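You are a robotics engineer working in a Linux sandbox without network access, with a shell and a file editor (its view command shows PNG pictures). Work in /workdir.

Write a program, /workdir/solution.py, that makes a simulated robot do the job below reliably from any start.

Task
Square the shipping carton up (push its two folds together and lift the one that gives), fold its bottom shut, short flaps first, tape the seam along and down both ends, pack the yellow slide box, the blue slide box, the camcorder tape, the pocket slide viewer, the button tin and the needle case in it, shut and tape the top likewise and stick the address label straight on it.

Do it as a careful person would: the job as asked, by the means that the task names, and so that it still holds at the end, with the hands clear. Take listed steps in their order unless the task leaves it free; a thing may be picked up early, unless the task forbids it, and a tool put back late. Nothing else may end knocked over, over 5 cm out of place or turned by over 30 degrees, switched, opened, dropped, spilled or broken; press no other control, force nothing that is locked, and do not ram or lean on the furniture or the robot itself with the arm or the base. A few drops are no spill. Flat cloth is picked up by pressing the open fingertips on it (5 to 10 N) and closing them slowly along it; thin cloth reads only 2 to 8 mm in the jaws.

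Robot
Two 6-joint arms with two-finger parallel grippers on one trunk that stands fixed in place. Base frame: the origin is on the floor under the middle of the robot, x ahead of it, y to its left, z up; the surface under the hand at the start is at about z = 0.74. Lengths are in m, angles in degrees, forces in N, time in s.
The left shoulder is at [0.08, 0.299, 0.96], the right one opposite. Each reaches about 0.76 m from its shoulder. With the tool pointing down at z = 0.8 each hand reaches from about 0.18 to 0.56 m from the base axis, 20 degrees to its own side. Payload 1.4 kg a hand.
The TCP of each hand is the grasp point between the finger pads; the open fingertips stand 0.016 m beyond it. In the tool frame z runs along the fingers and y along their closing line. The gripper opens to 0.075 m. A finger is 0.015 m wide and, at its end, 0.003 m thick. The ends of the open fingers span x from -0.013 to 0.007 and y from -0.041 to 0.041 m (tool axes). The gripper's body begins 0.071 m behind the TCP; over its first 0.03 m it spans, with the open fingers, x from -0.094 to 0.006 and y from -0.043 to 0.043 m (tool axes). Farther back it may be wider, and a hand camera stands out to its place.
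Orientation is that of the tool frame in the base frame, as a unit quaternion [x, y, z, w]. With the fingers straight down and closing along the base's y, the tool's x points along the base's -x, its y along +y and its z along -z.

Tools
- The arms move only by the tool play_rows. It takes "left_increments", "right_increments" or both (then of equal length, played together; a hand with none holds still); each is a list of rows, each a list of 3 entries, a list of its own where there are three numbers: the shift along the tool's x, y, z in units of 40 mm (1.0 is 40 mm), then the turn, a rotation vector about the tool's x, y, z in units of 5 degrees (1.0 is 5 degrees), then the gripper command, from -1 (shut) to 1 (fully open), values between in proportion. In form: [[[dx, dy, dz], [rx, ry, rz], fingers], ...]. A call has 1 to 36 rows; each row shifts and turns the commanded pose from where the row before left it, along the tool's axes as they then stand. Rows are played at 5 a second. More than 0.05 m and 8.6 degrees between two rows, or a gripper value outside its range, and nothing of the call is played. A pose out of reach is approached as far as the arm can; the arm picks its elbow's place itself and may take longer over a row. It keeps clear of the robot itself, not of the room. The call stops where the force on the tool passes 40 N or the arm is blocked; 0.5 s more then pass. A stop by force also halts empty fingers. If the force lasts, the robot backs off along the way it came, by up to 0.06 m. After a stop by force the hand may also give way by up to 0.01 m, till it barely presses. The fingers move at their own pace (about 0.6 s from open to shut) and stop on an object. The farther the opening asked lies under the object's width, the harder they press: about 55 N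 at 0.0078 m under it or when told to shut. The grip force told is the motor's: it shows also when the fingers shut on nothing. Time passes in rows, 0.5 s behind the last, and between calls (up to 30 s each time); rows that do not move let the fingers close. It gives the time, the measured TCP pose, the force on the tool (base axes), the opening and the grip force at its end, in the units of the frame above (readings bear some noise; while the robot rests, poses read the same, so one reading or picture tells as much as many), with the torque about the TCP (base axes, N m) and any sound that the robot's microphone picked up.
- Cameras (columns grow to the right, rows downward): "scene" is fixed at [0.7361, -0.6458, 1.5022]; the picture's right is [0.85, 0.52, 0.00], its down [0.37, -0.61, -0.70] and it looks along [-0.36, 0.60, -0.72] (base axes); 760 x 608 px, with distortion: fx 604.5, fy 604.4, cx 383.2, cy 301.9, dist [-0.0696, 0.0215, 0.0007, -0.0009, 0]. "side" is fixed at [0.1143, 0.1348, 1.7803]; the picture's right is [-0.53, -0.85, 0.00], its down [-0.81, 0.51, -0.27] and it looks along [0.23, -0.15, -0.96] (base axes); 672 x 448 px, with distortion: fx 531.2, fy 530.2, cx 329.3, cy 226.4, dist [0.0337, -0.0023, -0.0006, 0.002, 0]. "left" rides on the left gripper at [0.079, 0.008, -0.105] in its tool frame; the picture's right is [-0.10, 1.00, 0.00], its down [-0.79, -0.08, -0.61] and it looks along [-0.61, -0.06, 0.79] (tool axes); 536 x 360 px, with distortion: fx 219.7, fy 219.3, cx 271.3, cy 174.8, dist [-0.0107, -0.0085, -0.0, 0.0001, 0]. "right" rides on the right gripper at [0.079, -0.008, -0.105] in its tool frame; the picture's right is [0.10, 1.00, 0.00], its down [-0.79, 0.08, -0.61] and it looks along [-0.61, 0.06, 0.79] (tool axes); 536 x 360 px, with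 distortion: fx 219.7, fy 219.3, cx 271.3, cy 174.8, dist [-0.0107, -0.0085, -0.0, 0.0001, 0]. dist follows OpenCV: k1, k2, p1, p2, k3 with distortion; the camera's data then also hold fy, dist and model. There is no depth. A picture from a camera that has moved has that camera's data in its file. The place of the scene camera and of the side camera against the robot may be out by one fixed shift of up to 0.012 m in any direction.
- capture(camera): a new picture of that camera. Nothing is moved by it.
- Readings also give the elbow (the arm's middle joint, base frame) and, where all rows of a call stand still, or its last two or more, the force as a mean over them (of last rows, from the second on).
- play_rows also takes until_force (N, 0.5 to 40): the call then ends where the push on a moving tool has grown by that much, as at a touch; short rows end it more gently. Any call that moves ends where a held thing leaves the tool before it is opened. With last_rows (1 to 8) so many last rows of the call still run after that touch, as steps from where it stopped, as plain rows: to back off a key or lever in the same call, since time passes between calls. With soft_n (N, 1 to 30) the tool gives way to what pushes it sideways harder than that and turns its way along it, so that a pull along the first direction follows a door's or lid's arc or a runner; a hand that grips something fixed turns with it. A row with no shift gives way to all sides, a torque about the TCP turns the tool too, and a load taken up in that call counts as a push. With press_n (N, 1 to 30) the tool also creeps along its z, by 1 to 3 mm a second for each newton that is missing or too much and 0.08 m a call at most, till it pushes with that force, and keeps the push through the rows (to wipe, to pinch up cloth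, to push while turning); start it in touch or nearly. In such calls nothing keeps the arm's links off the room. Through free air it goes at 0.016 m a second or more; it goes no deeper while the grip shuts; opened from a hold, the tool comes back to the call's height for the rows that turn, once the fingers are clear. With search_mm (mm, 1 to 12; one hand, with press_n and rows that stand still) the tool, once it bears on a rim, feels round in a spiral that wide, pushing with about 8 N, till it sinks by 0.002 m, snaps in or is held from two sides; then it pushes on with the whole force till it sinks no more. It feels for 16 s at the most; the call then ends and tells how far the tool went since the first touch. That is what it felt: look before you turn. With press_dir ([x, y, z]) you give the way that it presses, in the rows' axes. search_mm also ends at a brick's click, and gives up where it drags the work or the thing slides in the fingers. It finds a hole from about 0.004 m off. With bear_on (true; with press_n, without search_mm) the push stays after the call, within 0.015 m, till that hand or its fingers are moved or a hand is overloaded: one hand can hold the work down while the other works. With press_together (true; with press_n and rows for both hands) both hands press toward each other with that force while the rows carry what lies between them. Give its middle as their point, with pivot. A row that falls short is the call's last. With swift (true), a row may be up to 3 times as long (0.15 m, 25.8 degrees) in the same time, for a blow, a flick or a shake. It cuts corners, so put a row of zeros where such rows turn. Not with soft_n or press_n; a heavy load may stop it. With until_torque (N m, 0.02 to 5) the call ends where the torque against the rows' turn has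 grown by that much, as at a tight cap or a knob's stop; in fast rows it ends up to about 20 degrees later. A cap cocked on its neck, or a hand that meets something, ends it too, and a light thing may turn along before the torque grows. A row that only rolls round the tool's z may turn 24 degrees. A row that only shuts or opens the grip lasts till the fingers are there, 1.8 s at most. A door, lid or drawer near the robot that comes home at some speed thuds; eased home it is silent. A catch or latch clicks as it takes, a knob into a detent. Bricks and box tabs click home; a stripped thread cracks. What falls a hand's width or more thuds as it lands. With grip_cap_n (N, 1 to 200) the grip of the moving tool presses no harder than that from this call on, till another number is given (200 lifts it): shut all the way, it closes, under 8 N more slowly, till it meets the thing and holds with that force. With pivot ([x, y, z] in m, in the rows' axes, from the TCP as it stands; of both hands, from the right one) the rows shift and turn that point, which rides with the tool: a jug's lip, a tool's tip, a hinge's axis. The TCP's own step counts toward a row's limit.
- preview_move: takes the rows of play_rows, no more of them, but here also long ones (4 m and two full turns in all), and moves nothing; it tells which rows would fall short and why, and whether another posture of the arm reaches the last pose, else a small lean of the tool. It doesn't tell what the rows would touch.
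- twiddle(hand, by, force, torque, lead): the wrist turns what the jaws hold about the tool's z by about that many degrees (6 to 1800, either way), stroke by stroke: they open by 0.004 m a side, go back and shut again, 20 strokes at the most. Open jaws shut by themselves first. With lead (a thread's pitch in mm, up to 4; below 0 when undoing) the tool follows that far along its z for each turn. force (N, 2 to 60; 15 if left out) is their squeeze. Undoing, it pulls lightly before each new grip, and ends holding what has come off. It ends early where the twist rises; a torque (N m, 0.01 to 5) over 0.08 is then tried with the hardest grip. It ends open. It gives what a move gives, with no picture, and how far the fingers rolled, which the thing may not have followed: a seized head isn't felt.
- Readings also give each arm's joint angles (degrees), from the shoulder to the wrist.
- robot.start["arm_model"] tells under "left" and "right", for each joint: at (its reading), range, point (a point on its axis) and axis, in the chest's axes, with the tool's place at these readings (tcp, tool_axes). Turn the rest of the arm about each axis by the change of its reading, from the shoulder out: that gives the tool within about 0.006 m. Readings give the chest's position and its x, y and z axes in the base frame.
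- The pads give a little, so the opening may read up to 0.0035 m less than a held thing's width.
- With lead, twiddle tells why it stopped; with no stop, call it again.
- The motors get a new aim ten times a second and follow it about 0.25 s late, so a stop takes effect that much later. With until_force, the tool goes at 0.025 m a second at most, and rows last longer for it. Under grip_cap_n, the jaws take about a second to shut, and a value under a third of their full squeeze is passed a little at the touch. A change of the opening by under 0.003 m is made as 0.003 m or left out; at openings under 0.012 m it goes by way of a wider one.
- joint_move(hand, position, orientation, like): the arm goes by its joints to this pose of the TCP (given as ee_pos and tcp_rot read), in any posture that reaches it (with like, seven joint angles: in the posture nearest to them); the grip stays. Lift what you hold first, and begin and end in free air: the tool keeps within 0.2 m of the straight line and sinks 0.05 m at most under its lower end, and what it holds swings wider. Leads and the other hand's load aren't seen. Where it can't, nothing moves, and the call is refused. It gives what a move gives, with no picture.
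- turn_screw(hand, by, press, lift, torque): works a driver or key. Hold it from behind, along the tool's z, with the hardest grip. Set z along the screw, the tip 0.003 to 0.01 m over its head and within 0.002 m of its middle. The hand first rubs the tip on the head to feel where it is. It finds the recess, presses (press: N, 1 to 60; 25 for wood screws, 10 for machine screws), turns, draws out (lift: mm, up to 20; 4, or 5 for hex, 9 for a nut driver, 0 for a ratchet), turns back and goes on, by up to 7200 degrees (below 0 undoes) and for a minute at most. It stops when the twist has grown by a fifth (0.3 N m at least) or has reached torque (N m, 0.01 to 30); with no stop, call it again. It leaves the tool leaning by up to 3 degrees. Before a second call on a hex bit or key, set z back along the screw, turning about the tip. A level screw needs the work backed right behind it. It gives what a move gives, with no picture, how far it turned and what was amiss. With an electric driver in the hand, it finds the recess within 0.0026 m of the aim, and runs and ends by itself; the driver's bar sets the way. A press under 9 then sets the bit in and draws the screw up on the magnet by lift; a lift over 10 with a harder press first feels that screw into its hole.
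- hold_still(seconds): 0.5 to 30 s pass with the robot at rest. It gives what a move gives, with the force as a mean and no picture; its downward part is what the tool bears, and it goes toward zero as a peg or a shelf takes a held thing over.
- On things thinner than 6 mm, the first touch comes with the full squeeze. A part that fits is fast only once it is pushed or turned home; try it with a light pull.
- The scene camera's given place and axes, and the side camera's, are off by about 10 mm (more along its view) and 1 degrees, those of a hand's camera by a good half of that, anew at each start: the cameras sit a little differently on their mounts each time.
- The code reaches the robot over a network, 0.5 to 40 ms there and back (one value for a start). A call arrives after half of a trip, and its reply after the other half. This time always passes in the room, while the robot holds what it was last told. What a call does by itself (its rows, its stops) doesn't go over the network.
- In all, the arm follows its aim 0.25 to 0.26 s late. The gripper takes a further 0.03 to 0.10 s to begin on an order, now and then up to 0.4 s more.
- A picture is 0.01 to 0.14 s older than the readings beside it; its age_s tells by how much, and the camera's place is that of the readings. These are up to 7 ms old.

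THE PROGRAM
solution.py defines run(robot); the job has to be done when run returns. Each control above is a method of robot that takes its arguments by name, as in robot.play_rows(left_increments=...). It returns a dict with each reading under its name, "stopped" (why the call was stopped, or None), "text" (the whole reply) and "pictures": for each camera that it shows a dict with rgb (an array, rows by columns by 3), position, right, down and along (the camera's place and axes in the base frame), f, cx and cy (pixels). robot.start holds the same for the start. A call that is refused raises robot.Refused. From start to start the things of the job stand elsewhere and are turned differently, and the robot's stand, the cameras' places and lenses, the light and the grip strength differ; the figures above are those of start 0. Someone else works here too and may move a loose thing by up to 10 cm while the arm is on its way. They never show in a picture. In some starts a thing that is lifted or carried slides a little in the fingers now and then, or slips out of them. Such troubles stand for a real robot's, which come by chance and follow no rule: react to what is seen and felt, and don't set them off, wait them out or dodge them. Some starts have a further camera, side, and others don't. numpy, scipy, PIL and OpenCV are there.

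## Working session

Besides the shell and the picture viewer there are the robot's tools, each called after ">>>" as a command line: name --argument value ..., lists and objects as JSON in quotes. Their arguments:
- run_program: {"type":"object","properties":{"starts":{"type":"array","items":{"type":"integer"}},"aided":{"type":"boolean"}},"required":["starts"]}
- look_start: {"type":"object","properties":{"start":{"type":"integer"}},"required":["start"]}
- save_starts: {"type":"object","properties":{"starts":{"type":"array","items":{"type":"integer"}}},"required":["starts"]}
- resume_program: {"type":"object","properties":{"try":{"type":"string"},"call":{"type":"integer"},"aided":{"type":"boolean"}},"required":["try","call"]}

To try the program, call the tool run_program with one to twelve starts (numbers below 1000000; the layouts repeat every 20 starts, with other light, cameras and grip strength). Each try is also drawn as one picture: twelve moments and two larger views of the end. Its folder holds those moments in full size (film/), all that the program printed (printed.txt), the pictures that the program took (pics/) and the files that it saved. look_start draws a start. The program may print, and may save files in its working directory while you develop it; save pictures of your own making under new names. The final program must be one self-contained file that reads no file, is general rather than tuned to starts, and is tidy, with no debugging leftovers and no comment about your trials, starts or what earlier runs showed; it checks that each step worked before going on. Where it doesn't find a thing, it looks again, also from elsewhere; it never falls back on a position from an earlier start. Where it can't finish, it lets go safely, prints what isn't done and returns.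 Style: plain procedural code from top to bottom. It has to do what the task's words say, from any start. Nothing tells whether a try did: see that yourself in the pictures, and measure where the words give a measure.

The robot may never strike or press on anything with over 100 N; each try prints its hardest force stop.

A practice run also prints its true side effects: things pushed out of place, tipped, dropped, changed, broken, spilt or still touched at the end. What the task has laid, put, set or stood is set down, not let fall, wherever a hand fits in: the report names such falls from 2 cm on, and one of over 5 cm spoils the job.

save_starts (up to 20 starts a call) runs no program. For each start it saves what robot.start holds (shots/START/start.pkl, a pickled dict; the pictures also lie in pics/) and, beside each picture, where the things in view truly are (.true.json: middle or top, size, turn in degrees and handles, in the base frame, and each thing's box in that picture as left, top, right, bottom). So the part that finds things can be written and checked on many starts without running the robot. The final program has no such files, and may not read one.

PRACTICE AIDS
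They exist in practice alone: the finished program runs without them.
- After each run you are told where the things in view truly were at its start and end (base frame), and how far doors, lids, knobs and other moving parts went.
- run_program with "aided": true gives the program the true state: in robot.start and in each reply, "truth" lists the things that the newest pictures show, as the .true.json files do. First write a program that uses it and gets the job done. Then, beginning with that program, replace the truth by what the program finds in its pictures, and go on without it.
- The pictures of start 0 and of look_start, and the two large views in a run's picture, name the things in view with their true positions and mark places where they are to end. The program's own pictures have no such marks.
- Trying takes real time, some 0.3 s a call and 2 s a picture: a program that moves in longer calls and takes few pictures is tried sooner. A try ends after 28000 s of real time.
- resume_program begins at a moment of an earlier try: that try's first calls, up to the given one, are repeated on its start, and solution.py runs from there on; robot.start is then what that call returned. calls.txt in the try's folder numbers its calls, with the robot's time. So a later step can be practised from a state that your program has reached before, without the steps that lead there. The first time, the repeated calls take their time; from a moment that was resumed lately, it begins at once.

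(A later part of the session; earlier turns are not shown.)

```bash
cd /workdir && sed -n 1,520p solution.py
```

```text
import re
from contextlib import suppress

import numpy as np
import cv2
from scipy.ndimage import maximum_filter
from scipy.spatial.transform import Rotation as Rot
from scipy.optimize import least_squares

HANDS = ('left', 'right')
SIDE = {'left': 1.0, 'right': -1.0}
X, Y, Z = np.eye(3)
DOWN = np.diag([-1.0, 1.0, -1.0])
LIMITS = np.array([[-148, 148], [-88, 118], [-70, 85], [-88, 88], [-88, 88], [-118, 118]], float)
LINKS = np.array([[0.02, 0, 0], [0, 0, 0.264], [0.245, 0, 0.06], [0.074, 0, 0], [0.1663, 0, 0], [0, 0, -0.044]])
SHOULDERS = {hand: np.array([0.06, 0.3 * SIDE[hand], 0.96]) for hand in HANDS}
AXES = (Z, Y, Y, Y, Z, X)
TOOL_AT_ZERO = np.array([[0, 0, 1.0], [0, 1, 0], [-1, 0, 0]])
# The robot's base, in a frame that is made level with the bench once that has been seen.
BASE = np.eye(4)


def vec(*a):
    return np.array(a, float)


def unit(v):
    return np.asarray(v, float) / np.linalg.norm(v)


def turn(axis, degrees):
    """Rotation by the axis' length times the degrees, of which there may be many."""
    if np.ndim(degrees) == 0:
        return cv2.Rodrigues(np.asarray(axis, float) * np.radians(degrees))[0]
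    return Rot.from_rotvec(np.outer(degrees, axis), degrees=True).as_matrix().reshape(*np.shape(degrees), 3, 3)


def rotvec(R):
    return np.degrees(Rot.from_matrix(R).as_rotvec())


def frame(p, R=np.eye(3)):
    T = np.zeros(np.broadcast_shapes(np.shape(p)[:-1], R.shape[:-2]) + (4, 4))
    T[..., :3, :3], T[..., :3, 3], T[..., 3, 3] = R, p, 1
    return T


def inverse(T):
    return frame(-T[:3, :3].T @ T[:3, 3], T[:3, :3].T)


def apply(T, points):
    return np.asarray(points, float) @ T[:3, :3].T + T[:3, 3]


def joints_of(reply, hand):
    q, s = reply[hand + '_joint angles'], -SIDE[hand]
    return vec(s * q[0], q[1], q[3] - 90, q[4], -s * (q[5] - 90), s * q[6])


def chain(hand, q):
    """Tool frame, joint points and joint axes for the joint angles q."""
    R = BASE[:3, :3] @ turn(Z, 0 * q[..., 0])
    p = BASE[:3, 3] + R @ SHOULDERS[hand]
    points, axes = [], []
    for k, (axis, link) in enumerate(zip(AXES, LINKS)):
        points.append(p)
        axes.append(R @ axis)
        R = R @ turn(axis, q[..., k])
        p = p + R @ link
    return frame(p, R @ TOOL_AT_ZERO), np.stack(points, -2), np.stack(axes, -2)


def forward(hand, q):
    return chain(hand, q)[0]


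def angle_of(y, x):
    return np.degrees(np.arctan2(y, x))


def joints_for(hand, T):
    """Joint angles, elbow up, that put the tool at T."""
    T = inverse(BASE) @ T
    w = T[..., :3, :] @ vec(-0.044, 0, -0.1663, 1) - SHOULDERS[hand]
    a1 = angle_of(w[..., 1], w[..., 0])
    z = (turn(Z, -a1) @ T[..., :3, :3])[..., 2]
    pitch = (angle_of(-z[..., 2], z[..., 0]) + 90) % 360 - 90
    a5 = np.degrees(np.arcsin(np.clip(z[..., 1], -1, 1)))
    r = np.hypot(w[..., 0], w[..., 1]) - 0.02 - 0.074 * np.cos(np.radians(pitch))
    h = w[..., 2] + 0.074 * np.sin(np.radians(pitch))
    upper, fore = 0.264, np.hypot(0.245, 0.06)
    fold = (r * r + h * h - upper ** 2 - fore ** 2) / (2 * upper * fore)
    bend = np.arccos(np.clip(fold, -1, 1))
    a2 = angle_of(r, h) - angle_of(fore * np.sin(bend), upper + fore * np.cos(bend))
    a3 = np.degrees(bend) - angle_of(0.245, 0.06)
    rest = np.swapaxes(turn(Z, a1) @ turn(Y, pitch) @ turn(Z, a5), -1, -2) @ T[..., :3, :3]
    return np.stack([a1, a2, a3, pitch - a2 - a3, a5, angle_of(rest[..., 2, 1], rest[..., 1, 1])], -1)


def margin(hand, T):
    """Degrees that the nearest joint has left at the pose T."""
    q = joints_for(hand, T)
    return np.minimum(q - LIMITS[:, 0], LIMITS[:, 1] - q).min(-1)


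def aim(yaw=0.0, lean=0.0, roll=0.0):
    """Tool axes: fingers leant from straight down toward the heading yaw, then rolled."""
    return turn(Z, yaw) @ turn(Y, -lean) @ DOWN @ turn(Z, roll)


# ---------------------------------------------------------------- moving the arms

MASSES = (0.12, 1.3, 0.85, 0.46, 0.37, 0.7)
FLEX = vec(0.05, 0.068, 0.02, 0.21, 0.18, 0.2)
PLAY = vec(0, 0.2, 0.17, 0.13, 0.12, 0)
DRAG = vec(0.57, 0.065, 0.04, 0.03, 0.14, 0.11)
FRICTION = vec(0.25, 0.6, 0.7, 0.55, 0.4, 0.4)
STIFFNESS = vec(80, 80, 80, 10, 10, 10)
OPEN, SHUT = 1.0, -1.0
S = {}


class Failed(Exception):
    pass


class Slipped(Failed):
    pass


def require(fact, trouble):
    if not fact:
        raise Failed(trouble)


def reading(reply, hand):
    return BASE @ frame(reply[hand + '_ee_pos'], Rot.from_quat(reply[hand + '_tcp_rot']).as_matrix())


def begin(robot):
    S.update(robot=robot, reply=robot.start, mount={}, things={}, solids={}, carried={}, adrift=set())
    S['command'] = {h: reading(robot.start, h) for h in HANDS}
    S['goal'] = {h: reading(robot.start, h) for h in HANDS}
    S['grip'] = {h: OPEN for h in HANDS}
    S['push'] = {h: np.zeros(3) for h in HANDS}
    S['contact'] = {h: vec(0, 0, 0.016) for h in HANDS}
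    S['load'] = {h: (np.zeros(3), np.zeros(3)) for h in HANDS}
    for key in ('offset', 'lead', 'way'):
        S[key] = {h: np.zeros(6) for h in HANDS}


def droop(hand, q):
    """How far the links give under their own weight, unseen by the motors."""
    T, P, A = chain(hand, q)
    middles = np.array([P[1], (P[1] + P[2]) / 2, (P[2] + P[3]) / 2, P[3] * 0.25 + P[4] * 0.75,
                        P[4] + 0.035 * T[:3, 2], P[4] + 0.08 * T[:3, 2]])
    arms = np.array([np.array(MASSES[j:]) @ (middles[j:] - P[j]) for j in range(6)])
    torque = (np.cross(arms, -9.81 * Z) * A).sum(1)
    return FLEX * torque + PLAY * np.tanh(torque / 0.1)


def link_angles(hand):
    """The joint angles behind the gears, but for the encoders' offsets."""
    q = (joints_of(S['reply'], hand) + joints_for(hand, reading(S['reply'], hand))) / 2
    if abs(q - joints_of(S['reply'], hand)).max() > 0.3:
        q = joints_of(S['reply'], hand)
    behind = q - joints_for(hand, S['command'][hand])
    trail = np.clip(behind, -1.5 * FRICTION, 1.5 * FRICTION)
    return q + droop(hand, q) + DRAG * trail + FLEX * STIFFNESS * np.radians(behind - trail)


def pose(hand):
    return forward(hand, link_angles(hand) + S['offset'][hand])


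def width(hand):
    return S['reply'][hand + '_width']


def opening(metres):
    return float(np.clip(metres / 0.0375 - 1, -1, 1))


def between(A, B, share):
    return frame(A[:3, 3] + share * (B[:3, 3] - A[:3, 3]), A[:3, :3] @ turn(rotvec(A[:3, :3].T @ B[:3, :3]), share))


def distance(A, B):
    return np.linalg.norm(A[:3, 3] - B[:3, 3]), np.linalg.norm(rotvec(A[:3, :3].T @ B[:3, :3]))


def play(steps, **options):
    """Send steps of commanded poses and grips as rows, and carry on past those that fall short."""
    hands = list(steps[0])
    for _ in range(12 + len(steps) // 30):
        rows, last = [], {h: (S['command'][h], None) for h in hands}
        for step in steps:
            far, angle = np.max([distance(last[h][0], step[h][0]) for h in hands], 0)
            parts = int(max(far / 0.049, angle / 8.5)) + 1
            rows += [{h: (between(last[h][0], step[h][0], (k + 1) / parts), step[h][1]) for h in hands} for k in range(parts)]
            last = step
        increments = {h + '_increments': [] for h in hands}
        for h in hands:
            for A, (B, grip) in zip([S['command'][h]] + [row[h][0] for row in rows], [row[h] for row in rows[:36]]):
                by = inverse(A) @ B
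                increments[h + '_increments'].append([(by[:3, 3] / 0.04).tolist(), (rotvec(by[:3, :3]) / 5).tolist(), grip])
        S['reply'] = S['robot'].play_rows(**increments, **options)
        short = re.search(r'(left|right) hand out of reach\D*(\d+).*?short by ([\d.]+) m', S['reply']['text'])
        played, stopped = int(short[2]) if short else 36, S['reply']['stopped']
        steps = rows[played:]
        for h in hands:
            S['command'][h], S['grip'][h] = rows[:played][-1][h]
        if stopped:
            after_stop(hands)
            return stopped
        if short:
            hand, by = short[1], float(short[3])
            S['command'][hand] = shifted(S['command'][hand], by * unit((reading(S['reply'], hand) - S['command'][hand])[:3, 3]))
            S['adrift'].add(hand)
            require(by < 0.06, f'the {hand} arm is at the end of its reach')
        if not steps:
            return None
    raise Failed('an arm keeps falling short of its way')


def anchor(hand):
    """Note that the robot has made the measured pose its commanded one."""
    S['command'][hand], S['lead'][hand], S['way'][hand] = reading(S['reply'], hand), np.zeros(6), np.zeros(6)
    S['goal'][hand], S['push'][hand] = pose(hand), np.zeros(3)
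    S['adrift'].discard(hand)


def after_stop(hands):
    """A stop takes the push off both hands; give it back to one that was holding the work."""
    holding = {h: S['command'][h] for h in HANDS if h not in hands and S['push'][h].any()}
    for hand in set(HANDS) - set(holding):
        anchor(hand)
    for hand, pressed in holding.items():
        S['command'][hand] = eased = reading(S['reply'], hand)
        play([{hand: (between(eased, pressed, share), S['grip'][hand])} for share in np.linspace(0.1, 1, 10)])


def regain(hand):
    """After a row that fell short, the commanded pose is only roughly known until a joint move sets it."""
    now = S['reply']
    try:
        S['reply'] = S['robot'].joint_move(hand=hand, position=now[hand + '_ee_pos'], orientation=now[hand + '_tcp_rot'],
                                           like=now[hand + '_joint angles'])
    except S['robot'].Refused:
        return
    anchor(hand)


def give(hand, q, force, at):
    """The degrees by which the joints' aims must lead for the hand to push with the force at a point of the tool."""
    T, P, A = chain(hand, q)
    return (np.cross(apply(T, at) - P, force) * A).sum(1) * (np.degrees(1 / STIFFNESS) + FLEX)


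def within_reach(hand, T):
    """Joint angles for the pose; where the joints do not go so far, the tool leans about its point of contact."""
    def miss(q):
        by = inverse(T) @ forward(hand, q)
        return np.r_[1000 * (apply(by, S['contact'][hand]) - S['contact'][hand]), rotvec(by[:3, :3])]

    if margin(hand, T) > -0.1:
        return joints_for(hand, T)
    best = least_squares(miss, np.clip(joints_for(hand, T), *LIMITS.T), bounds=LIMITS.T, ftol=1e-3)
    require(abs(best.fun).max() < 25, f'the {hand} arm cannot reach a pose on its way')
    return best.x


def move(paths, speed=0.2, spin=36.0, grip=None, push=None, wait=0, least=1, **options):
    """Take the hands together through their lists of true poses."""
    paths = {h: [p] if isinstance(p, np.ndarray) and p.ndim == 2 else list(p) for h, p in paths.items()}
    legs = max(len(p) for p in paths.values())
    paths = {h: [S['goal'][h]] + p + p[-1:] * (legs - len(p)) for h, p in paths.items()}
    steps, last = [], {h: within_reach(h, S['goal'][h]) for h in paths}
    push = {h: np.asarray((push or {}).get(h, np.zeros(3)), float) for h in paths}
    for leg in range(legs):
        far, angle = np.max([distance(p[leg], p[leg + 1]) for p in paths.values()], 0)
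        count = int(max(least, np.ceil(5 * far / speed - 0.05), np.ceil(5 * angle / spin - 0.05)))
        for i in range(count):
            steps.append({})
            for h, p in paths.items():
                q = within_reach(h, between(p[leg], p[leg + 1], (i + 1) / count))
                S['way'][h] = np.clip(S['way'][h] + (q - last[h]) / 0.4, -1, 1)
                force = S['push'][h] + (push[h] - S['push'][h]) * (leg + (i + 1) / count) / legs
                motor = (q - S['offset'][h] - droop(h, q) + S['lead'][h] + FRICTION * S['way'][h]
                         + give(h, q, force, S['contact'][h]) + give(h, q, *S['load'][h]))
                last[h], motor = q, np.clip(motor, LIMITS[:, 0] + 0.5, LIMITS[:, 1] - 0.5)
                steps[-1][h] = forward(h, motor), (grip or {}).get(h, S['grip'][h])
    for h, p in paths.items():
        S['goal'][h], S['push'][h] = p[-1], push[h]
    stopped = play(steps + steps[-1:] * wait, **options)
    if stopped and 'left the tool' in stopped and not S['carried']:
        return move({h: p[-1] for h, p in paths.items()}, speed, spin, grip, push, wait, least, **options)
    for h in list(S['carried']):
        if stopped:
            fingers(h, SHUT)
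        if width(h) < 0.012:
            unload(h)
            raise Slipped(f'something slipped out of the {h} hand')
    return stopped


def unload(hand):
    S['carried'].pop(hand, None)
    S['load'][hand] = np.zeros(3), np.zeros(3)


def settle(hands, within=0.0015, tries=5):
    """Take out what the soft joints fall short of the goal."""
    for _ in range(tries):
        short = {h: S['goal'][h][:3, 3] - pose(h)[:3, 3] for h in hands}
        off = [h for h in hands if np.any(abs(short[h]) > within)]
        if not off:
            return
        for h in off:
            beyond = shifted(S['goal'][h], np.clip(short[h], -0.008, 0.008))
            S['lead'][h] = S['lead'][h] + joints_for(h, beyond) - joints_for(h, S['goal'][h])
        move({h: S['goal'][h] for h in off})


def force_for(hand, lead):
    """The force at the hand's point of contact that comes of the joints' aims leading by these degrees."""
    T, P, A = chain(hand, joints_for(hand, pose(hand)))
    unit_leads = np.cross(A, apply(T, S['contact'][hand]) - P) * (np.degrees(1 / STIFFNESS) + FLEX)[:, None]
    return np.linalg.lstsq(unit_leads / FRICTION[:, None], lead / FRICTION, rcond=None)[0]


def pushing(hand):
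    """The force with which the hand pushes, by how far its joints trail their aims."""
    q = joints_for(hand, reading(S['reply'], hand))
    return force_for(hand, joints_for(hand, S['command'][hand]) - q - give(hand, q, *S['load'][hand]))


def track(paths, most=16.0, **options):
    """Take the hands pose by pose against a resistance, each time making up for what they fell short."""
    paths = {h: [p] if isinstance(p, np.ndarray) and p.ndim == 2 else list(p) for h, p in paths.items()}
    for k in range(max(len(p) for p in paths.values())):
        stopped = move({h: p[min(k, len(p) - 1)] for h, p in paths.items()}, **options)
        if stopped:
            return stopped
        for h in paths:
            pressed = S['push'][h] / (np.linalg.norm(S['push'][h]) + 1e-9)
            beyond = apply(pose(h), S['contact'][h]) - apply(S['goal'][h], S['contact'][h])
            wanted = shifted(S['goal'][h], pressed * max(pressed @ beyond, -0.012))
            lead = S['lead'][h] + 0.9 * (joints_for(h, wanted) - joints_for(h, pose(h)))
            S['lead'][h] = lead * min(1, most / (np.linalg.norm(force_for(h, lead)) + 1e-9))
    return None


def go(hand, path, grip=None, exact=False, **options):
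    stopped = move({hand: path}, grip=None if grip is None else {hand: grip}, **options)
    if exact and not stopped:
        settle([hand])
    return stopped


def fingers(hand, grip, **options):
    return play([{hand: (S['command'][hand], grip)}] * 2, **options)


def relax(hand):
    S['lead'][hand] = np.zeros(6)


def shifted(T, *by):
    return frame(T[:3, 3] + np.ravel(by), T[:3, :3])


def tip(point, R, at=(0, 0, 0.016)):
    """The pose that has the fingertips, or another spot of the tool, at the point."""
    return frame(np.asarray(point) - R @ at, R)


def by_joints(hand, a, b):
    return [forward(hand, q) for q in np.linspace(a, b, int(abs(b - a).max() / 14) + 2)[1:]]


def swing(hand, goal, speed=0.15, spin=30):
    """Go through free air by the joints' shortest way."""
    go(hand, by_joints(hand, within_reach(hand, S['goal'][hand]), within_reach(hand, goal)), speed=speed, spin=spin)


# ---------------------------------------------------------------- keeping clear

PARK = {h: frame([0.27, 0.30 * SIDE[h], 1.07], aim(0, 25)) for h in HANDS}
STAND = [(frame([0, 0, 0.77]), (0.165, 0.42, 0.075)), (frame([0, 0, 1.1]), (0.035, 0.035, 0.4)),
         (frame([0.5, 0, 0.649]), (0.5, 1, 0.1))]


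def balls(hand, q, gap):
    """Middles and radii of balls that stand for the arm, its hand with the jaws so far apart, and its load."""
    T, P, A = chain(hand, q)
    tool = [(x, s * (gap / 2 + y), z, r) for x, y, z, r in (
        (0, 0, 0.011, 0.005), (-0.004, 0.002, -0.004, 0.008), (-0.008, 0.004, -0.022, 0.012),
        (-0.006, 0.012, -0.052, 0.015), (-0.03, 0.008, -0.045, 0.014), (-0.056, 0.012, -0.06, 0.015)) for s in (-1, 1)]
    tool += [(x, y, -0.086, 0.019) for x in (-0.01, -0.044, -0.078) for y in (-0.03, 0, 0.03)]
    tool += [(0.079, 0.008 * SIDE[hand], -0.11, 0.021), (0.045, 0, -0.12, 0.01), (0.015, 0, -0.13, 0.01),
             (-0.044, 0, -0.125, 0.033), *S['carried'].get(hand, ())]
    tool = np.array(tool)
    elbow, wrist, middle, up = P[..., 2, :], P[..., 3, :], P[..., 4, :], A[..., 4, :]
    arm = np.stack([*np.linspace(elbow, wrist, 7), *np.linspace(P[..., 1, :], elbow, 6)[1:-1], middle, middle + 0.06 * up,
                    (wrist + middle) / 2 + 0.035 * up], -2)
    tips = tool[:, :3] @ np.swapaxes(T[..., :3, :3], -1, -2) + T[..., None, :3, 3]
    return np.concatenate([tips, arm], -2), np.r_[tool[:, 3], np.full(14, 0.038)]


def apart(first, second):
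    (a, ra), (b, rb) = first, second
    squares = (a * a).sum(-1)[..., None] + (b * b).sum(-1)[..., None, :] - 2 * a @ np.swapaxes(b, -1, -2)
    return (np.sqrt(abs(squares)) - ra[:, None] - rb).min((-1, -2))


def room(spheres, solids, skip=0):
    """How far the balls, but for the first few, are from the boxes (frame, half sizes)."""
    least = np.ones(spheres[0].shape[:-2])
    for T, half in solids:
        out = abs((spheres[0] - T[:3, 3]) @ T[:3, :3]) - half
        gaps = np.linalg.norm(np.maximum(out, 0), axis=-1) + np.minimum(out.max(-1), 0) - spheres[1]
        least = np.minimum(least, gaps[..., skip:].min(-1))
    return least


def route(hand, goal, gap):
    """Poses that lead to the goal by the joints, as high and far round as it takes to keep clear."""
    mate = HANDS[hand == 'left']
    other = balls(mate, joints_for(mate, S['goal'][mate]), width(mate))
    a, b = within_reach(hand, S['goal'][hand]), within_reach(hand, goal)

    def raised(q, by):
        return np.clip(q + by * vec(0, -0.7, -0.3, 0.6, 0, 0), LIMITS[:, 0] + 4, LIMITS[:, 1] - 4)

    def cost(p, q):
        far = abs((q - p) * vec(1, 1, 1, 0.6, 0.5, 0.3)).max()
        swept = balls(hand, np.linspace(p, q, int(far / 2) + 2), gap)
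        free = np.minimum(apart(swept, other), room(swept, STAND + list(S['solids'].values())))
        return far * (1 + np.mean((np.maximum(0.03 - free, 0) / 0.01) ** 3)) + 2

    nodes = [a, b] + [raised(q, by) for q in (a, b, (a + b) / 2) for by in (8, 20, 36)] + [joints_for(hand, PARK[hand])]
    routes, done = {0: (0.0, [0])}, set()
    while 1 not in done:
        i = min(routes.keys() - done, key=routes.get)
        done.add(i)
        for j in set(range(len(nodes))) - done if i != 1 else ():
            routes[j] = min(routes.get(j, (np.inf, [])), (routes[i][0] + cost(nodes[i], nodes[j]), routes[i][1] + [j]))
    stops = [nodes[i] for i in routes[1][1]]
    return [T for p, q in zip(stops, stops[1:]) for T in by_joints(hand, p, q)]


def travel(hand, goal, grip=None):
    """Go through free air; where something is met on the way, rise and go on from there."""
    if hand in S['adrift']:
        regain(hand)
    relax(hand)
    for _ in range(3):
        gap = max(width(hand), 0 if grip is None else (grip + 1) * 0.0375)
        if not go(hand, route(hand, goal, gap), grip, speed=0.22, spin=40):
            return
        go(hand, shifted(S['goal'][hand], 0, 0, 0.025), speed=0.08)
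    raise Failed(f'something is in the way of the {hand} arm')


def merit(hand, paths, solids, gap=0.0):
    """What each of many paths (path, step, 4, 4) is worth by the reach and the room that it leaves."""
    swept = balls(hand, joints_for(hand, paths), gap)
    free = np.minimum(room(swept, solids), room(swept, STAND, 6))
    post = (np.linalg.norm((swept[0] - SHOULDERS[hand])[..., :2], axis=-1) - swept[1])[..., :-14].min(-1) - 0.065
    shares = margin(hand, paths) / 12, (free + 0.004) / 0.012, np.minimum(room(swept, STAND[:2]), post) / 0.012 - 0.8
    return -sum(3 * np.maximum(1 - share.min(1), 0) ** 2 for share in shares)


# ---------------------------------------------------------------- cameras

def given_place(picture):
    u, _, v = np.linalg.svd(np.array([picture['right'], picture['down'], picture['along']], float).T)
    return frame(picture['position'], u @ v)


def camera_place(picture, offset, mount):
    name = picture['name']
    return forward(name, picture['joints'][name] + offset[name]) @ mount[name] if name in HANDS else mount[name]


def look(camera):
    """A new picture, with the arms' state and the camera's true place."""
    picture = dict(S['robot'].capture(camera=camera)['pictures'][camera], name=camera,
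                   joints={h: link_angles(h) for h in HANDS}, gaps={h: width(h) for h in HANDS})
    carrier = reading(S['reply'], camera) if camera in HANDS else np.eye(4)
    S['mount'].setdefault(camera, inverse(carrier) @ given_place(picture))
    return dict(picture, T=camera_place(picture, S['offset'], S['mount']))


def lens(picture):
    K = np.array([[picture['f'], 0, picture['cx']], [0, picture.get('fy', picture['f']), picture['cy']], [0, 0, 1]])
    return K, np.array(picture.get('dist', np.zeros(5)), float)


def project(picture, points):
    K, (k1, k2, p1, p2, k3) = lens(picture)
    c = apply(inverse(picture['T']), points)
    depth = np.maximum(c[..., 2], 1e-3)
    x, y = c[..., 0] / depth, c[..., 1] / depth
    r = np.minimum(x * x + y * y, 10)
    s = 1 + k1 * r + k2 * r * r + k3 * r ** 3
    u = (x * s + 2 * p1 * x * y + p2 * (r + 2 * x * x)) * K[0, 0] + K[0, 2]
    v = (y * s + p1 * (r + 2 * y * y) + 2 * p2 * x * y) * K[1, 1] + K[1, 2]
    unseen = (c[..., 2] < 0.01) | (r > 1.5 * (K[0, 2] ** 2 + K[1, 2] ** 2) / K[0, 0] ** 2)
    return np.where(unseen[..., None], -99.0, np.stack([u, v], -1))


def bearings(picture, pixels):
    n = cv2.undistortPoints(np.asarray(pixels, float).reshape(-1, 1, 2), *lens(picture)).reshape(-1, 2)
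    rays = np.c_[n, np.ones(len(n))]
    return rays / np.linalg.norm(rays, axis=1, keepdims=True)
```

```bash
cd /workdir && sed -n 520,1010p solution.py
```

```text
def grid(x0, x1, y0, y1, z, step):
    x, y = np.meshgrid(np.arange(x1, x0, -step), np.arange(y1, y0, -step), indexing='ij')
    return np.stack([x, y, np.full(x.shape, z)], -1)


def sample(picture, points, image=None):
    return cv2.remap(picture['rgb'] if image is None else image, project(picture, points).astype(np.float32),
                     None, cv2.INTER_LINEAR)


def features(picture, mask):
    """SIFT points of the picture itself and of the table as seen from above."""
    sift = cv2.SIFT_create(nfeatures=600, contrastThreshold=0.015, edgeThreshold=8, enable_precise_upscale=True)
    grey = cv2.cvtColor(picture['rgb'], cv2.COLOR_RGB2GRAY)
    plan = grid(0.1, 0.7, -0.75, 0.65, 0.755, 0.0016)
    seen = cv2.erode(sample(picture, plan, mask), np.ones((13, 13), np.uint8))
    pixels, marks = [np.zeros((0, 2))], [np.zeros((0, 128), np.float32)]
    for flat, image, allowed in ((False, grey, mask), (True, sample(picture, plan, grey), seen)):
        points, found = sift.detectAndCompute(image, allowed)
        small = [p.size < 14 for p in points]
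        if any(small):
            uv = np.array([p.pt for p in points])[small]
            if flat:
                uv = project(picture, plan[0, 0] - 0.0016 * np.c_[uv[:, 1], uv[:, 0], np.zeros(len(uv))])
            pixels.append(uv)
            marks.append(found[small])
    pixels, marks = np.vstack(pixels), np.vstack(marks)
    return pixels, bearings(picture, pixels), np.sqrt(marks / marks.sum(1, keepdims=True))


def matches(first, second, A, B):
    """Bearings of the points that two pictures, taken at about A and B, have in common."""
    alike = first[2] @ second[2].T
    j = alike.argmax(1)
    best = alike.max(1)
    i = np.nonzero((best > 0.92) & (alike.max(0)[j] == best))[0]
    j = j[i]
    same = abs(second[0][j][:, None] - second[0]).sum(2) < 4
    clear = 1 - best[i] < 0.7 * (1 - np.where(same, 0, alike[i]).max(1, initial=0))
    a, b = first[1][i[clear]], second[1][j[clear]]
    ra, rb, base = a @ A[:3, :3].T, b @ B[:3, :3].T, unit(B[:3, 3] - A[:3, 3])
    normal = np.cross(base, ra)
    likely = (abs((normal * rb).sum(1)) < 0.22 * np.linalg.norm(normal, axis=1)) & (ra @ base > rb @ base - 0.2)
    a, b = a[likely], b[likely]
    if len(a) >= 14:
        good = cv2.findEssentialMat(a[:, :2] / a[:, 2:], b[:, :2] / b[:, 2:], np.eye(3), cv2.RANSAC, 0.99, 0.0045)[1]
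        if good is not None and np.count_nonzero(good) >= 12:
            return a[good.ravel() > 0], b[good.ravel() > 0]
    return a[:0], b[:0]


def epipolar(places, I, J, a, b, focal):
    """Pixels by which matched bearings miss each other."""
    ra, rb = np.einsum('nij,nj->ni', places[I, :3, :3], a), np.einsum('nij,nj->ni', places[J, :3, :3], b)
    base = places[J, :3, 3] - places[I, :3, 3]
    ca, cb = np.cross(base, ra), np.cross(base, rb)
    return (ra * cb).sum(1) / np.sqrt((cb * cb).sum(1) / focal[I] ** 2 + (ca * ca).sum(1) / focal[J] ** 2)


def finger_marks(pictures):
    """Mask of what the open hand leaves free in its own pictures, and the pixels of its two tips."""
    light = np.percentile([p['rgb'][..., 0] for p in pictures], 65, axis=0).astype(np.float32)
    dark, bright = np.percentile(light[120:200, 170:370], [4, 70])
    _, labels = cv2.connectedComponents((light < (dark + bright) / 2).astype(np.uint8))
    hand = labels == np.bincount(labels[260:][labels[260:] > 0]).argmax()
    tips = []
    for left in (150, 268):
        v, u = np.nonzero(hand[:, left:left + 118])
        top, column = v.min() - 5, int(u[v < v.min() + 2].mean()) + left - 7
        patch = cv2.resize(light[top:top + 14, column:column + 15], None, fx=4, fy=4, interpolation=cv2.INTER_CUBIC)
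        v, u = np.nonzero(patch < np.percentile(patch, [4, 70]).mean())
        tips.append([(u[v < v.min() + 8].mean() + 0.5) / 4 - 0.5 + column, v.min() / 4 - 0.5 + top])
    hand[285:, 100:440] = True
    return cv2.erode((~hand).astype(np.uint8) * 255, np.ones((11, 11), np.uint8)), np.array(tips)


def calibrate(pictures):
    """Fit the encoders' offsets and the cameras' true places to pictures of the resting table."""
    fixed = [p['name'] for p in pictures if p['name'] not in HANDS]
    own = {h: [p for p in pictures if p['name'] == h] for h in HANDS}
    marks = {h: finger_marks(own[h]) for h in HANDS}
    found = [features(p, np.full(p['rgb'].shape[:2], 255, np.uint8) if p['name'] in fixed else marks[p['name']][0])
             for p in pictures]
    pairs = [(i, j, *matches(found[i], found[j], pictures[i]['T'], pictures[j]['T']))
             for i in range(len(pictures)) for j in range(i)]
    I, J = (np.concatenate([np.full(len(p[2]), p[k]) for p in pairs]) for k in (0, 1))
    a, b = (np.vstack([p[k] for p in pairs]) for k in (2, 3))
    focal = np.array([p['f'] for p in pictures])
    spread = np.ravel([[2, 1, 1, 3, 3, 4]] * 2 + [[0.005, 0.005, 0.01, 0.5, 0.5, 0.5]] * 2
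                      + [[0.015, 0.015, 0.02, 1, 1, 1]] * len(fixed))

    def unpack(x):
        rows = (x * spread).reshape(-1, 6)
        return dict(zip(HANDS, rows)), {name: S['mount'][name] @ frame(by[:3], turn(by[3:], 1))
                                        for name, by in zip([*HANDS, *fixed], rows[2:])}

    def misses(x):
        offset, mount = unpack(x)
        places = np.array([camera_place(p, offset, mount) for p in pictures])
        tips = [project(dict(own[h][0], T=mount[h]), [[0.0047, -0.0395, 0.016], [0.0047, 0.0395, 0.016]])
                - marks[h][1] for h in HANDS]
        return np.r_[epipolar(places, I, J, a, b, focal), np.ravel(tips)]

    x = np.zeros(len(spread))
    for scale in (40, 20, 10, 5, 3, 2, 1.5, 1.5, 1.5):
        miss = misses(x)
        weight = np.r_[np.full(len(I), 0.35), np.full(8, 2.0)] / np.sqrt(1 + (miss / scale) ** 2) ** 1.5
        slopes = np.array([(misses(x + 1e-3 * e) - miss) / 1e-3 for e in np.eye(len(x))]) * weight
        x -= np.linalg.solve(slopes @ slopes.T + np.eye(len(x)), slopes @ (miss * weight) + x)
    require(np.count_nonzero(abs(misses(x)) < 1) > 500, 'the pictures of the bench do not fit together')
    S['offset'], S['mount'] = unpack(x)
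    for h in HANDS:
        S['goal'][h] = pose(h)


def shift_frame(M):
    """Move the arms and the scene camera together, as the bench tells."""
    BASE[:] = M @ BASE
    S['mount']['scene'] = M @ S['mount']['scene']
    for key in ('command', 'goal'):
        S[key] = {h: M @ S[key][h] for h in HANDS}


# Tool place (y toward the hand's own side), heading, lean and roll of the calibration views.
SURVEY = ((0.30, 0.22, 0.99, -10, 5, 50), (0.33, 0.33, 0.93, 0, -12, 0), (0.45, 0.25, 0.98, -60, 25, 0),
          (0.44, 0.05, 0.94, -80, 10, -40), (0.40, -0.05, 1.08, -45, 35, -50), (0.33, -0.08, 0.93, -50, 10, 10),
          (0.33, 0.02, 0.96, 30, 25, 0), (0.28, 0.10, 0.95, -40, -8, -30), (0.28, 0.30, 0.98, -50, 35, -40),
          (0.36, 0.27, 0.95, 60, 8, -10), (0.27, 0.33, 1.0, 0, 0, -20))


def survey():
    pictures = []
    move(PARK)
    for hand in HANDS:
        s = SIDE[hand]
        for x, y, z, yaw, lean, roll in SURVEY:
            go(hand, frame([x, s * y, z], aim(s * yaw, lean, s * roll)), wait=2)
            pictures.append(look(hand))
        go(hand, PARK[hand], wait=2)
        pictures.append(look(hand))
    return pictures + [look(name) for name in S['robot'].start['pictures'] if name not in HANDS]


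# ---------------------------------------------------------------- the things of the job

BOARD = 0.749
TIP = vec(0, 0, 0.016)

# The carton's frame is in its middle, with x along the seam and z toward the flaps in hand.
LONG, WIDE, HIGH, FLAP = 0.11, 0.075, 0.048, 0.075
HINGES = {'left': frame([-LONG, 0, 0.044], turn(Z, -90)), 'right': frame([LONG, 0, 0.044], turn(Z, 90)),
          'front': frame([0, -WIDE, HIGH]), 'back': frame([0, WIDE, HIGH], turn(Z, 180))}
CREASED, FOLDED = dict.fromkeys(HANDS, 60), dict.fromkeys(HINGES, 90)
ON_FLAPS, ON_SIDE, ON_BOTTOM = BOARD + 0.124, BOARD + 0.077, BOARD + 0.05
LYING = np.array([-Y, Z, -X]).T
# The line that the carton is swung about, in its frames before and after it has been turned over.
AXLES = frame([0, -0.052, -0.012]), frame([0, 0.052, 0.012], turn(X, -90))

# The gun's frame has x from the handle to the nose and z out of its upper side.
ROLLER = vec(0.141, -0.050, 0)
TURNING_GRIP = frame([-0.045, -0.0176, 0], aim(0, 0))
TAPING_GRIP = frame([-0.041, -0.0176, 0], aim(0, 6, 180))
GUN_BALLS = np.array([(x, -0.0176, 0, 0.02) for x in (-0.138, -0.105, -0.075)]
                     + [(0.038, 0.01, 0, 0.053), (0.12, -0.035, 0, 0.032)])

# Sizes of the goods in the order of packing, each with its place: row, the hand's lean, and what it is laid on.
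GOODS = {'pocket slide viewer': ((0.056, 0.060, 0.034), 1, 36, None),
         'button tin': ((0.054, 0.054, 0.026), -1, 36, None),
         'yellow slide box': ((0.075, 0.054, 0.030), 1, 8, None),
         'blue slide box': ((0.075, 0.054, 0.030), -1, 8, None),
         'camcorder tape': ((0.075, 0.053, 0.018), 0.6, 8, 'yellow slide box'),
         'needle case': ((0.080, 0.030, 0.020), -1, 8, 'blue slide box')}


def crease(name, skew):
    """Frame of a flap's crease when the short walls are off square by the skew, the front wall staying put."""
    T = HINGES[name]
    aside = (turn(Z, skew) @ Y - Y) * (T[1, 3] + WIDE)
    return frame(T[:3, 3] + aside, turn(Z, skew * (name in HANDS)) @ T[:3, :3])


def flap(name, angle=0):
    """Frame of a flap folded in by the angle: x along its crease, y out of its inner face."""
    return S['carton'] @ crease(name, S['skew']) @ frame([0, 0, 0], turn(X, -angle))


def heading(T):
    return angle_of(T[1, 0], T[0, 0])


def placed(x, y, z, yaw):
    return frame([x, y, z], turn(Z, yaw))


def rectangle(x0, x1, y0, y1, z):
    return np.array([[x0, y0, z], [x1, y0, z], [x1, y1, z], [x0, y1, z]])


def carton_faces(skew, upper, lower):
    """Walls and flaps of the carton, with the upper flaps folded in the order of HINGES and the lower ones alike."""
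    faces = []
    for name, fold in zip(HINGES, upper):
        T, w = crease(name, skew), WIDE if name in HANDS else LONG
        card = rectangle(0.002 - w, w - 0.002, 0, FLAP, 0.002)
        faces += [apply(T, rectangle(-w, w, -2 * T[2, 3], 0, 0.002) @ turn(X, -90)),
                  apply(T, card @ turn(X, fold - 90)), apply(T, card @ turn(X, lower - 90)) * [1, 1, -1]]
    return faces


def flat_faces():
    """The upper side of the flat carton, in a frame on the floor under the middle of its lower long wall."""
    faces = [rectangle(*x, *y, 0) for h, y in ((0.044, (-0.038, 0.108)), (HIGH, (-0.258, -0.042)))
             for x in ((h, h + FLAP), (-h - FLAP, -h), (-h, h))]
    return [face + np.outer(BOARD + np.interp(face[:, 1], [-0.04, 0.11], [0.012, 0.007]), Z) for face in faces]


def disc(x, y, z, radius):
    return vec(x, y, z) + turn(Z, np.arange(0, 360, 20)) @ (1.015 * radius * X)


def labelled(size, colour, a, b):
    x, y, z = np.array(size) / 2
    return [(rectangle(-x, x, -y, y, z), colour), (rectangle(-a, a, -b, b, z), PAPER)]


# The upper sides of the things, in the colours that they have beside such wood.
WOOD, PAPER, RED, SLATE = (178, 140, 94), (222, 215, 198), (195, 75, 68), (68, 68, 68)
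LOOKS = {'yellow slide box': labelled((0.075, 0.054, 0.030), (235, 195, 65), 0.03, 0.015),
         'blue slide box': labelled((0.075, 0.054, 0.030), (65, 90, 145), 0.03, 0.015),
         'camcorder tape': labelled((0.075, 0.053, 0.018), SLATE, 0.0305, 0.015),
         'needle case': labelled((0.080, 0.030, 0.020), (72, 118, 72), 0.033, 0.0085),
         'button tin': [(disc(0, 0, 0.013, 0.027), (170, 62, 58)), (disc(0, 0, 0.013, 0.0205), PAPER)],
         'pocket slide viewer': [(rectangle(-0.028, 0.028, -0.03, 0.03, 0.017), PAPER),
                                 (rectangle(-0.021, 0.021, -0.023, 0.008, 0.017), (80, 83, 85)),
                                 (rectangle(-0.026, 0.026, 0.0175, 0.0205, 0.017), SLATE)],
         'tape gun': [(disc(0.038, 0.01, 0.024, 0.053), (205, 135, 65)), (disc(0.038, 0.01, 0.024, 0.0365), RED),
                      (rectangle(-0.153, -0.02, -0.0286, -0.0066, 0.0135), RED), (disc(0.141, -0.05, 0.025, 0.012), SLATE)],
         'address label': [(rectangle(-0.025, 0.083, -0.058, 0.058, 0), (85, 85, 85)),
                           (rectangle(-0.057, 0.057, -0.038, 0.038, 0), (235, 230, 225))]}
LEVELS = {name: BOARD + size[2] / 2 for name, (size, *_) in GOODS.items()} | {'tape gun': 0.778, 'address label': 0.824}
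BULK = ({name: (np.eye(4), vec(*size) / 2) for name, (size, *_) in GOODS.items()}
        | {'tape gun': (np.eye(4), (0.154, 0.063, 0.029)), 'address label': (frame([0.013, 0, -0.04]), (0.07, 0.058, 0.04))})


# ---------------------------------------------------------------- fitting shapes to pictures

WARM = vec(0, 0.5, 0.85)


def clear_of(picture, spheres):
    """Mask of the pixels that the balls leave free."""
    rows, columns = picture['rgb'].shape[:2]
    pixels = np.stack(np.meshgrid(np.arange(2, columns, 4), np.arange(2, rows, 4)), -1)
    rays = bearings(picture, pixels) @ picture['T'][:3, :3].T
    free = np.ones(len(rays), bool)
    for middles, radii in spheres:
        to = middles - picture['T'][:3, 3]
        beyond = (to * to).sum(1) - radii ** 2
        free &= (rays @ to[beyond > 0].T < np.sqrt(beyond[beyond > 0])).all(1)
    free = cv2.erode(free.reshape(pixels.shape[:2]).astype(np.uint8), np.ones((3, 3), np.uint8))
    return cv2.resize(free, (columns, rows), interpolation=cv2.INTER_NEAREST)


def tones(rgb):
    """Lightness and two hues, in which shade and colour cast are mere shifts."""
    return np.log(np.asarray(rgb, np.float32) + 20) @ np.float32([[0.33, 1.5, 0], [0.34, -1.5, 1.5], [0.33, 0, -1.5]])


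def prepared(picture):
    """The picture with its tones and with the mask of what the arms leave free."""
    picture = dict(picture, T=camera_place(picture, S['offset'], S['mount']))
    arms = [balls(h, picture['joints'][h] + S['offset'][h], picture['gaps'][h]) for h in HANDS]
    return dict(picture, tones=cv2.GaussianBlur(tones(picture['rgb']), (0, 0), 0.7), clear=clear_of(picture, arms))


def views(*hands):
    return [prepared(look(camera)) for camera in ('scene', *hands)]


def hidden(faces, eye, points):
    behind, rays = np.zeros(len(points), bool), points - eye
    for face in faces:
        sides = np.roll(face, -1, 0) - face
        normal = unit(np.cross(sides[0], sides[1]))
        share = (face[0] - eye) @ normal / (rays @ normal + 1e-12)
        inward = np.cross(normal, sides) / np.linalg.norm(sides, axis=1, keepdims=True)
        within = (eye + share[:, None] * rays) @ inward.T - (face * inward).sum(1)
        behind |= (within > 0).all(1) & (share > 0) & ((1 - share) * np.linalg.norm(rays, axis=1) > 0.004)
    return behind


def ticks(faces):
    """Matrices that make of the faces' corners the two ends of short pieces of their sides."""
    sizes = [len(face) for face in faces]
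    corners, first = np.vstack(faces), np.eye(sum(sizes))
    second = first[np.concatenate([np.roll(np.arange(end - n, end), -1) for n, end in zip(sizes, np.cumsum(sizes))])]
    lines = [np.linspace(a, b, int(np.linalg.norm((b - a) @ corners) / 0.018) + 2) for a, b in zip(first, second)]
    return np.vstack([line[:-1] for line in lines]), np.vstack([line[1:] for line in lines])


def edges_beside(picture, a, b, reach):
    """How well the picture shows an edge at 61 steps across each piece from a to b, and the steps in pixels."""
    u, v = project(picture, a), project(picture, b)
    scale = picture['f'] / apply(inverse(picture['T']), a)[:, 2:]
    step = (v - u)[:, ::-1] * [1, -1] / np.linalg.norm(v - u, axis=1, keepdims=True) * scale * reach / 30
    pixels = np.linspace(u, v, 8, axis=1)[:, 1:-1, None] + np.arange(-32, 33)[:, None] * step[:, None, None]
    across = cv2.remap(picture['tones'], pixels.reshape(-1, 65, 2).astype(np.float32), None, cv2.INTER_CUBIC,
                       borderMode=cv2.BORDER_REPLICATE).reshape(-1, 6, 65, 3).mean(1)
    slope = np.linalg.norm(across[:, 2:] - across[:, :-2], axis=2) / (2 * scale * reach / 30)
    crest = (slope[:, 1:-1] > slope[:, 2:]) & (slope[:, 1:-1] >= slope[:, :-2])
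    return crest * (slope ** 2 / (slope ** 2 + 0.04 ** 2))[:, 1:-1], step


def fit(shape, spread, pictures, reaches=(0.03, 0.012, 0.006), guess=0):
    """The changes, of about the given spread, by which the shape's faces lie best on the pictures' edges."""
    spread, x, chance = np.array(spread, float), np.zeros(len(spread)), np.random.default_rng(0)
    first, second = ticks(shape(guess + x))
    for reach in reaches:
        faces = shape(guess + x * spread)
        a, b = first @ np.vstack(faces), second @ np.vstack(faces)
        middles = (a + b) / 2
        moved = (first + second) / 2 @ [np.vstack(shape(guess + (x + 0.01 * e) * spread)) for e in np.eye(len(x))]
        tables, slopes, weights = [], [], []
        for p in pictures:
            seen = np.all([sample(p, end[None], p['clear'])[0] for end in (a, b)], 0)
            seen &= ~hidden(faces, p['T'][:3, 3], middles) & (np.linalg.norm(project(p, a) - project(p, b), axis=1) > 2)
            if seen.any():
                table, step = edges_beside(p, a[seen], b[seen], reach)
                shifts = project(p, moved[:, seen]) - project(p, middles[seen])
                tables.append(table)
                slopes.append(100 * (shifts * step).sum(2) / (step * step).sum(1))
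                weights.append(np.minimum(1, 0.25 / np.linalg.norm(middles[seen] - p['T'][:3, 3], axis=1)))
        if not tables:
            return guess + x * spread, 0.0
        table, slopes, weights = np.vstack(tables), np.hstack(slopes), np.concatenate(weights)
        near = np.exp(-0.5 * ((np.arange(-40, 41)[:, None] - np.arange(-30, 31)) / (2 + 0.018 / reach)) ** 2)
        table = (table[:, None] * near).max(2) * weights[:, None] / (weights.sum() + 3)
        best = x[None]
        for size in np.geomspace(1.3, 0.08, 12) * reach / reaches[0]:
            steps = chance.normal(0, size, (500, len(x))) * (chance.random((500, len(x))) < 0.5)
            tried = np.vstack([best, best[chance.integers(len(best), size=500)] + steps])
            support = table[np.arange(len(table)), np.clip((tried - x) @ slopes + 40.5, 0, 80).astype(int)].sum(1)
            order = np.argsort(0.002 * (tried ** 2).sum(1) - support)[:25]
            best = tried[order]
        x = best[0]
    return guess + x * spread, support[order[0]]


def card_in(picture):
    """Where the scene picture shows card (1) or wood (-1), at a quarter of its size; card is the pinker."""
    off = cv2.resize(picture['tones'], None, fx=0.25, fy=0.25, interpolation=cv2.INTER_AREA) - S['wood']['scene']
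    pink, brown = off @ (0.01, 1, -0.6), abs(off @ WARM) < 0.22
    pink -= np.percentile(pink[brown], 35)
    card = np.where(brown & (pink < 0.11), np.clip((pink - 0.019) / 0.012, -1, 1), -0.15 * (off @ WARM < 0))
    return card * cv2.resize(picture['clear'], card.shape[::-1], interpolation=cv2.INTER_NEAREST)


def outline(scenes, T, faces, reach=0.14):
    """The nudge of the frame by which its faces cover most card, and the share of card before and after."""
    card, best = np.clip(sum(card_in(p) for p in scenes), -1, 1), np.zeros(4)

    def enclosed(by):
        hull = cv2.convexHull(project(scenes[0], apply(nudged(T, by), np.vstack(faces))).astype(np.int32) - 1)
        return card[cv2.fillConvexPoly(np.zeros(card.shape, np.uint8), hull, 1, shift=2) > 0]

    for step, far, yaws in ((0.035, reach, (-25, 0, 25)), (0.012, 0.024, (-10, 0, 10)), (0.004, 0.008, (-4, 0, 4))):
        shifts = grid(-far - 0.001, far, -far - 0.001, far, 0, step).reshape(-1, 3)
        best = max((best + [*shift, yaw] for shift in shifts for yaw in yaws), key=lambda by: enclosed(by).sum())
    return best, *(enclosed(by).sum() / (enclosed(best).size + 1) for by in (0 * best, best))


def nudged(T, by):
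    """The frame shifted by three lengths and turned about the vertical."""
    return frame(T[:3, 3] + by[:3], turn(Z, by[3]) @ T[:3, :3])


def rigid(faces, T):
    return lambda by: [apply(nudged(T, by), face) for face in faces]


def spot(name, pictures, area):
    """The places in the area where the thing's colours fit best, as seen from above, and how well."""
    faces, colours = zip(*LOOKS[name])
    plan = grid(*area, LEVELS[name] + faces[0][0, 2], 0.003)
    seen, total = 0, 1e-9
    for p in pictures:
        rays = p['T'][:3, 3] - plan
        weight = sample(p, plan, p['clear']) * (rays[..., 2] ** 4 * p['f'] / np.linalg.norm(rays, axis=2) ** 5) ** 2
        seen, total = seen + weight[..., None] * (sample(p, plan, p['tones']) - S['wood'][p['name']]), total + weight
    seen = (seen / total[..., None]).astype(np.float32)
    others = [solid for other, solid in S['solids'].items() if other != name]
    vacant = room((grid(*area, BOARD + 0.008, 0.003)[..., None, :], np.zeros(1)), others) > min(0.018, BULK[name][1][1] / 2)
    half, found = int(np.linalg.norm(np.vstack(faces)[:, :2], axis=1).max() / 0.003) + 5, []
    for yaw in range(-180, 180, 10):
        paint = np.full((8 * half + 4, 8 * half + 4, 3), WOOD, np.uint8)
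        for face, colour in zip(faces, colours):
            cv2.fillConvexPoly(paint, (4 * half + 2 - (face @ turn(Z, yaw).T)[:, 1::-1] / 0.00075).astype(np.int32), colour)
        pattern = tones(cv2.resize(paint, None, fx=0.25, fy=0.25, interpolation=cv2.INTER_AREA)) - tones(WOOD)
        cover = cv2.dilate((abs(pattern).max(2) > 0.01).astype(np.float32), np.ones((7, 7)))
        alike = sum(cv2.filter2D(seen[..., k], -1, pattern[..., k]) for k in range(3))
        found.append(2 * vacant * alike / (cv2.filter2D((seen * seen).sum(2), -1, cover) + (pattern * pattern).sum()))
    found = np.array(found) * (found == maximum_filter(found, (3, 9, 9), mode='wrap'))
    best = np.unravel_index(np.argsort(-found, None)[:150], found.shape)
    return [(placed(*plan[i, j, :2], LEVELS[name], 10 * k - 180), found[k, i, j]) for k, i, j in zip(*best)]


# ---------------------------------------------------------------- finding the things

BENCH = (0.1, 0.66, -0.82, 0.72)


def set_thing(name, T):
    S['things'][name] = T
    S['solids'][name] = T @ BULK[name][0], BULK[name][1]


def locate(name, pictures, area=BENCH, sure=1.2):
    """Note where the pictures show the thing, and tell whether they do."""
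    best, place, last = 0, None, S['things'].get(name, np.eye(4))
    for T, score in spot(name, pictures, area):
        by, support = fit(rigid([face for face, _ in LOOKS[name]], T), (0.004, 0.004, 0.002, 6), pictures, (0.012, 0.006))
        worth = score + support + 0.12 * (name in GOODS and distance(T, last)[0] < 0.025)
        if worth > best:
            best, place = worth, nudged(T, by)
        if score < max(0.45, best - 0.85):
            break
    if best > sure:
        set_thing(name, place)
    return best > sure


def find(name, hand):
    """Look for the thing round its last place; failing that, all over the bench and from elsewhere."""
    x, y = S['things'][name][:2, 3]
    return locate(name, views(hand), (x - 0.22, x + 0.22, y - 0.22, y + 0.22)) or locate(name, look_round(hand))


def look_round(hand, spots=((0.25, 0.3, 0), (0.4, 0.24, 4))):
    """Pictures from above the hand's side of the bench."""
    pictures = []
    for x, y, lean in spots:
        travel(hand, frame([x, S['middle'] - 0.08 * (hand == 'right') + y * SIDE[hand], 0.99], aim(0, lean)))
        pictures.append(look(hand))
    travel(hand, PARK[hand])
    return [prepared(p) for p in pictures + [look('scene')]]


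def find_all(pictures):
    """Find the things, beginning with the survey's pictures, and give the flat carton's frame."""
    pictures, wood = [prepared(p) for p in pictures if p['name'] != 'side'], grid(0.17, 0.55, -0.45, 0.35, BOARD, 0.01)
    S['wood'] = {name: np.median(np.vstack([sample(p, wood, p['tones'])[sample(p, wood, p['clear']) > 0]
                                            for p in pictures if p['name'] == name]), 0) for name in ('scene', *HANDS)}
    scenes = pictures[-1:]
    for aside in (frame([0.24, -0.5, 1.02], aim(-45, 15)), frame([0.38, 0, 1.1], aim(45, 35)), PARK['right'], None):
        by, _, share = outline(scenes, frame(0.3 * X), flat_faces(), 0.315)
        if share > 0.7 or aside is None:
            break
        travel('right', aside)
        scenes.append(prepared(look('scene')))
    require(share > 0.3, 'the flat carton is nowhere to be seen')
    by, support = fit(rigid(flat_faces(), np.eye(4)), (0.01, 0.01, 0.004, 3), pictures, guess=by + [0.3, 0, 0, 0])
    S['middle'] = by[1]
    S['solids']['wall'] = frame([0.3, by[1] + 0.65, 1]), (1, 0.1, 1)
    closer = {hand: [p for p in pictures if p['name'] == hand] + look_round(hand) for hand in HANDS}
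    for name in LOOKS:
        hand = 'left' if name in GOODS else 'right'
        require(locate(name, closer[hand]) or locate(name, look_round(hand, ((0.3, 0.1, 10), (0.33, 0.36, 5)))),
                f'the {name} is nowhere to be seen')
    M = levelling()
    shift_frame(M)
    for name, T in S['things'].items():
        set_thing(name, placed(*apply(M, T[:3, 3]), heading(T)))
    return placed(*apply(M, [*by[:2], BOARD])[:2], 0, by[3])


def levelling():
    """The small move that brings the things, as seen, to the heights that they have on a level bench."""
    pivot = vec(0.35, S['middle'], BOARD)
    x, y, z = np.array([T[:3, 3] - [*pivot[:2], LEVELS[name]] for name, T in S['things'].items()]).T
    c = least_squares(lambda c: np.r_[(c[0] + c[1] * x + c[2] * y - z) / 0.001, c[1:] / 0.02], np.zeros(3), loss='soft_l1').x
    return frame(pivot, turn([-c[2], c[1], 0], np.degrees(1))) @ frame(-pivot - c[0] * Z)


def moved(pictures, T, faces):
    """Roughly how far the carton is from where it should be, if its outline clearly says so."""
    by, before, after = outline(pictures[:1], T, faces)
    return by * (after > max(0.35, before + 0.2))


def find_flat(flat):
```

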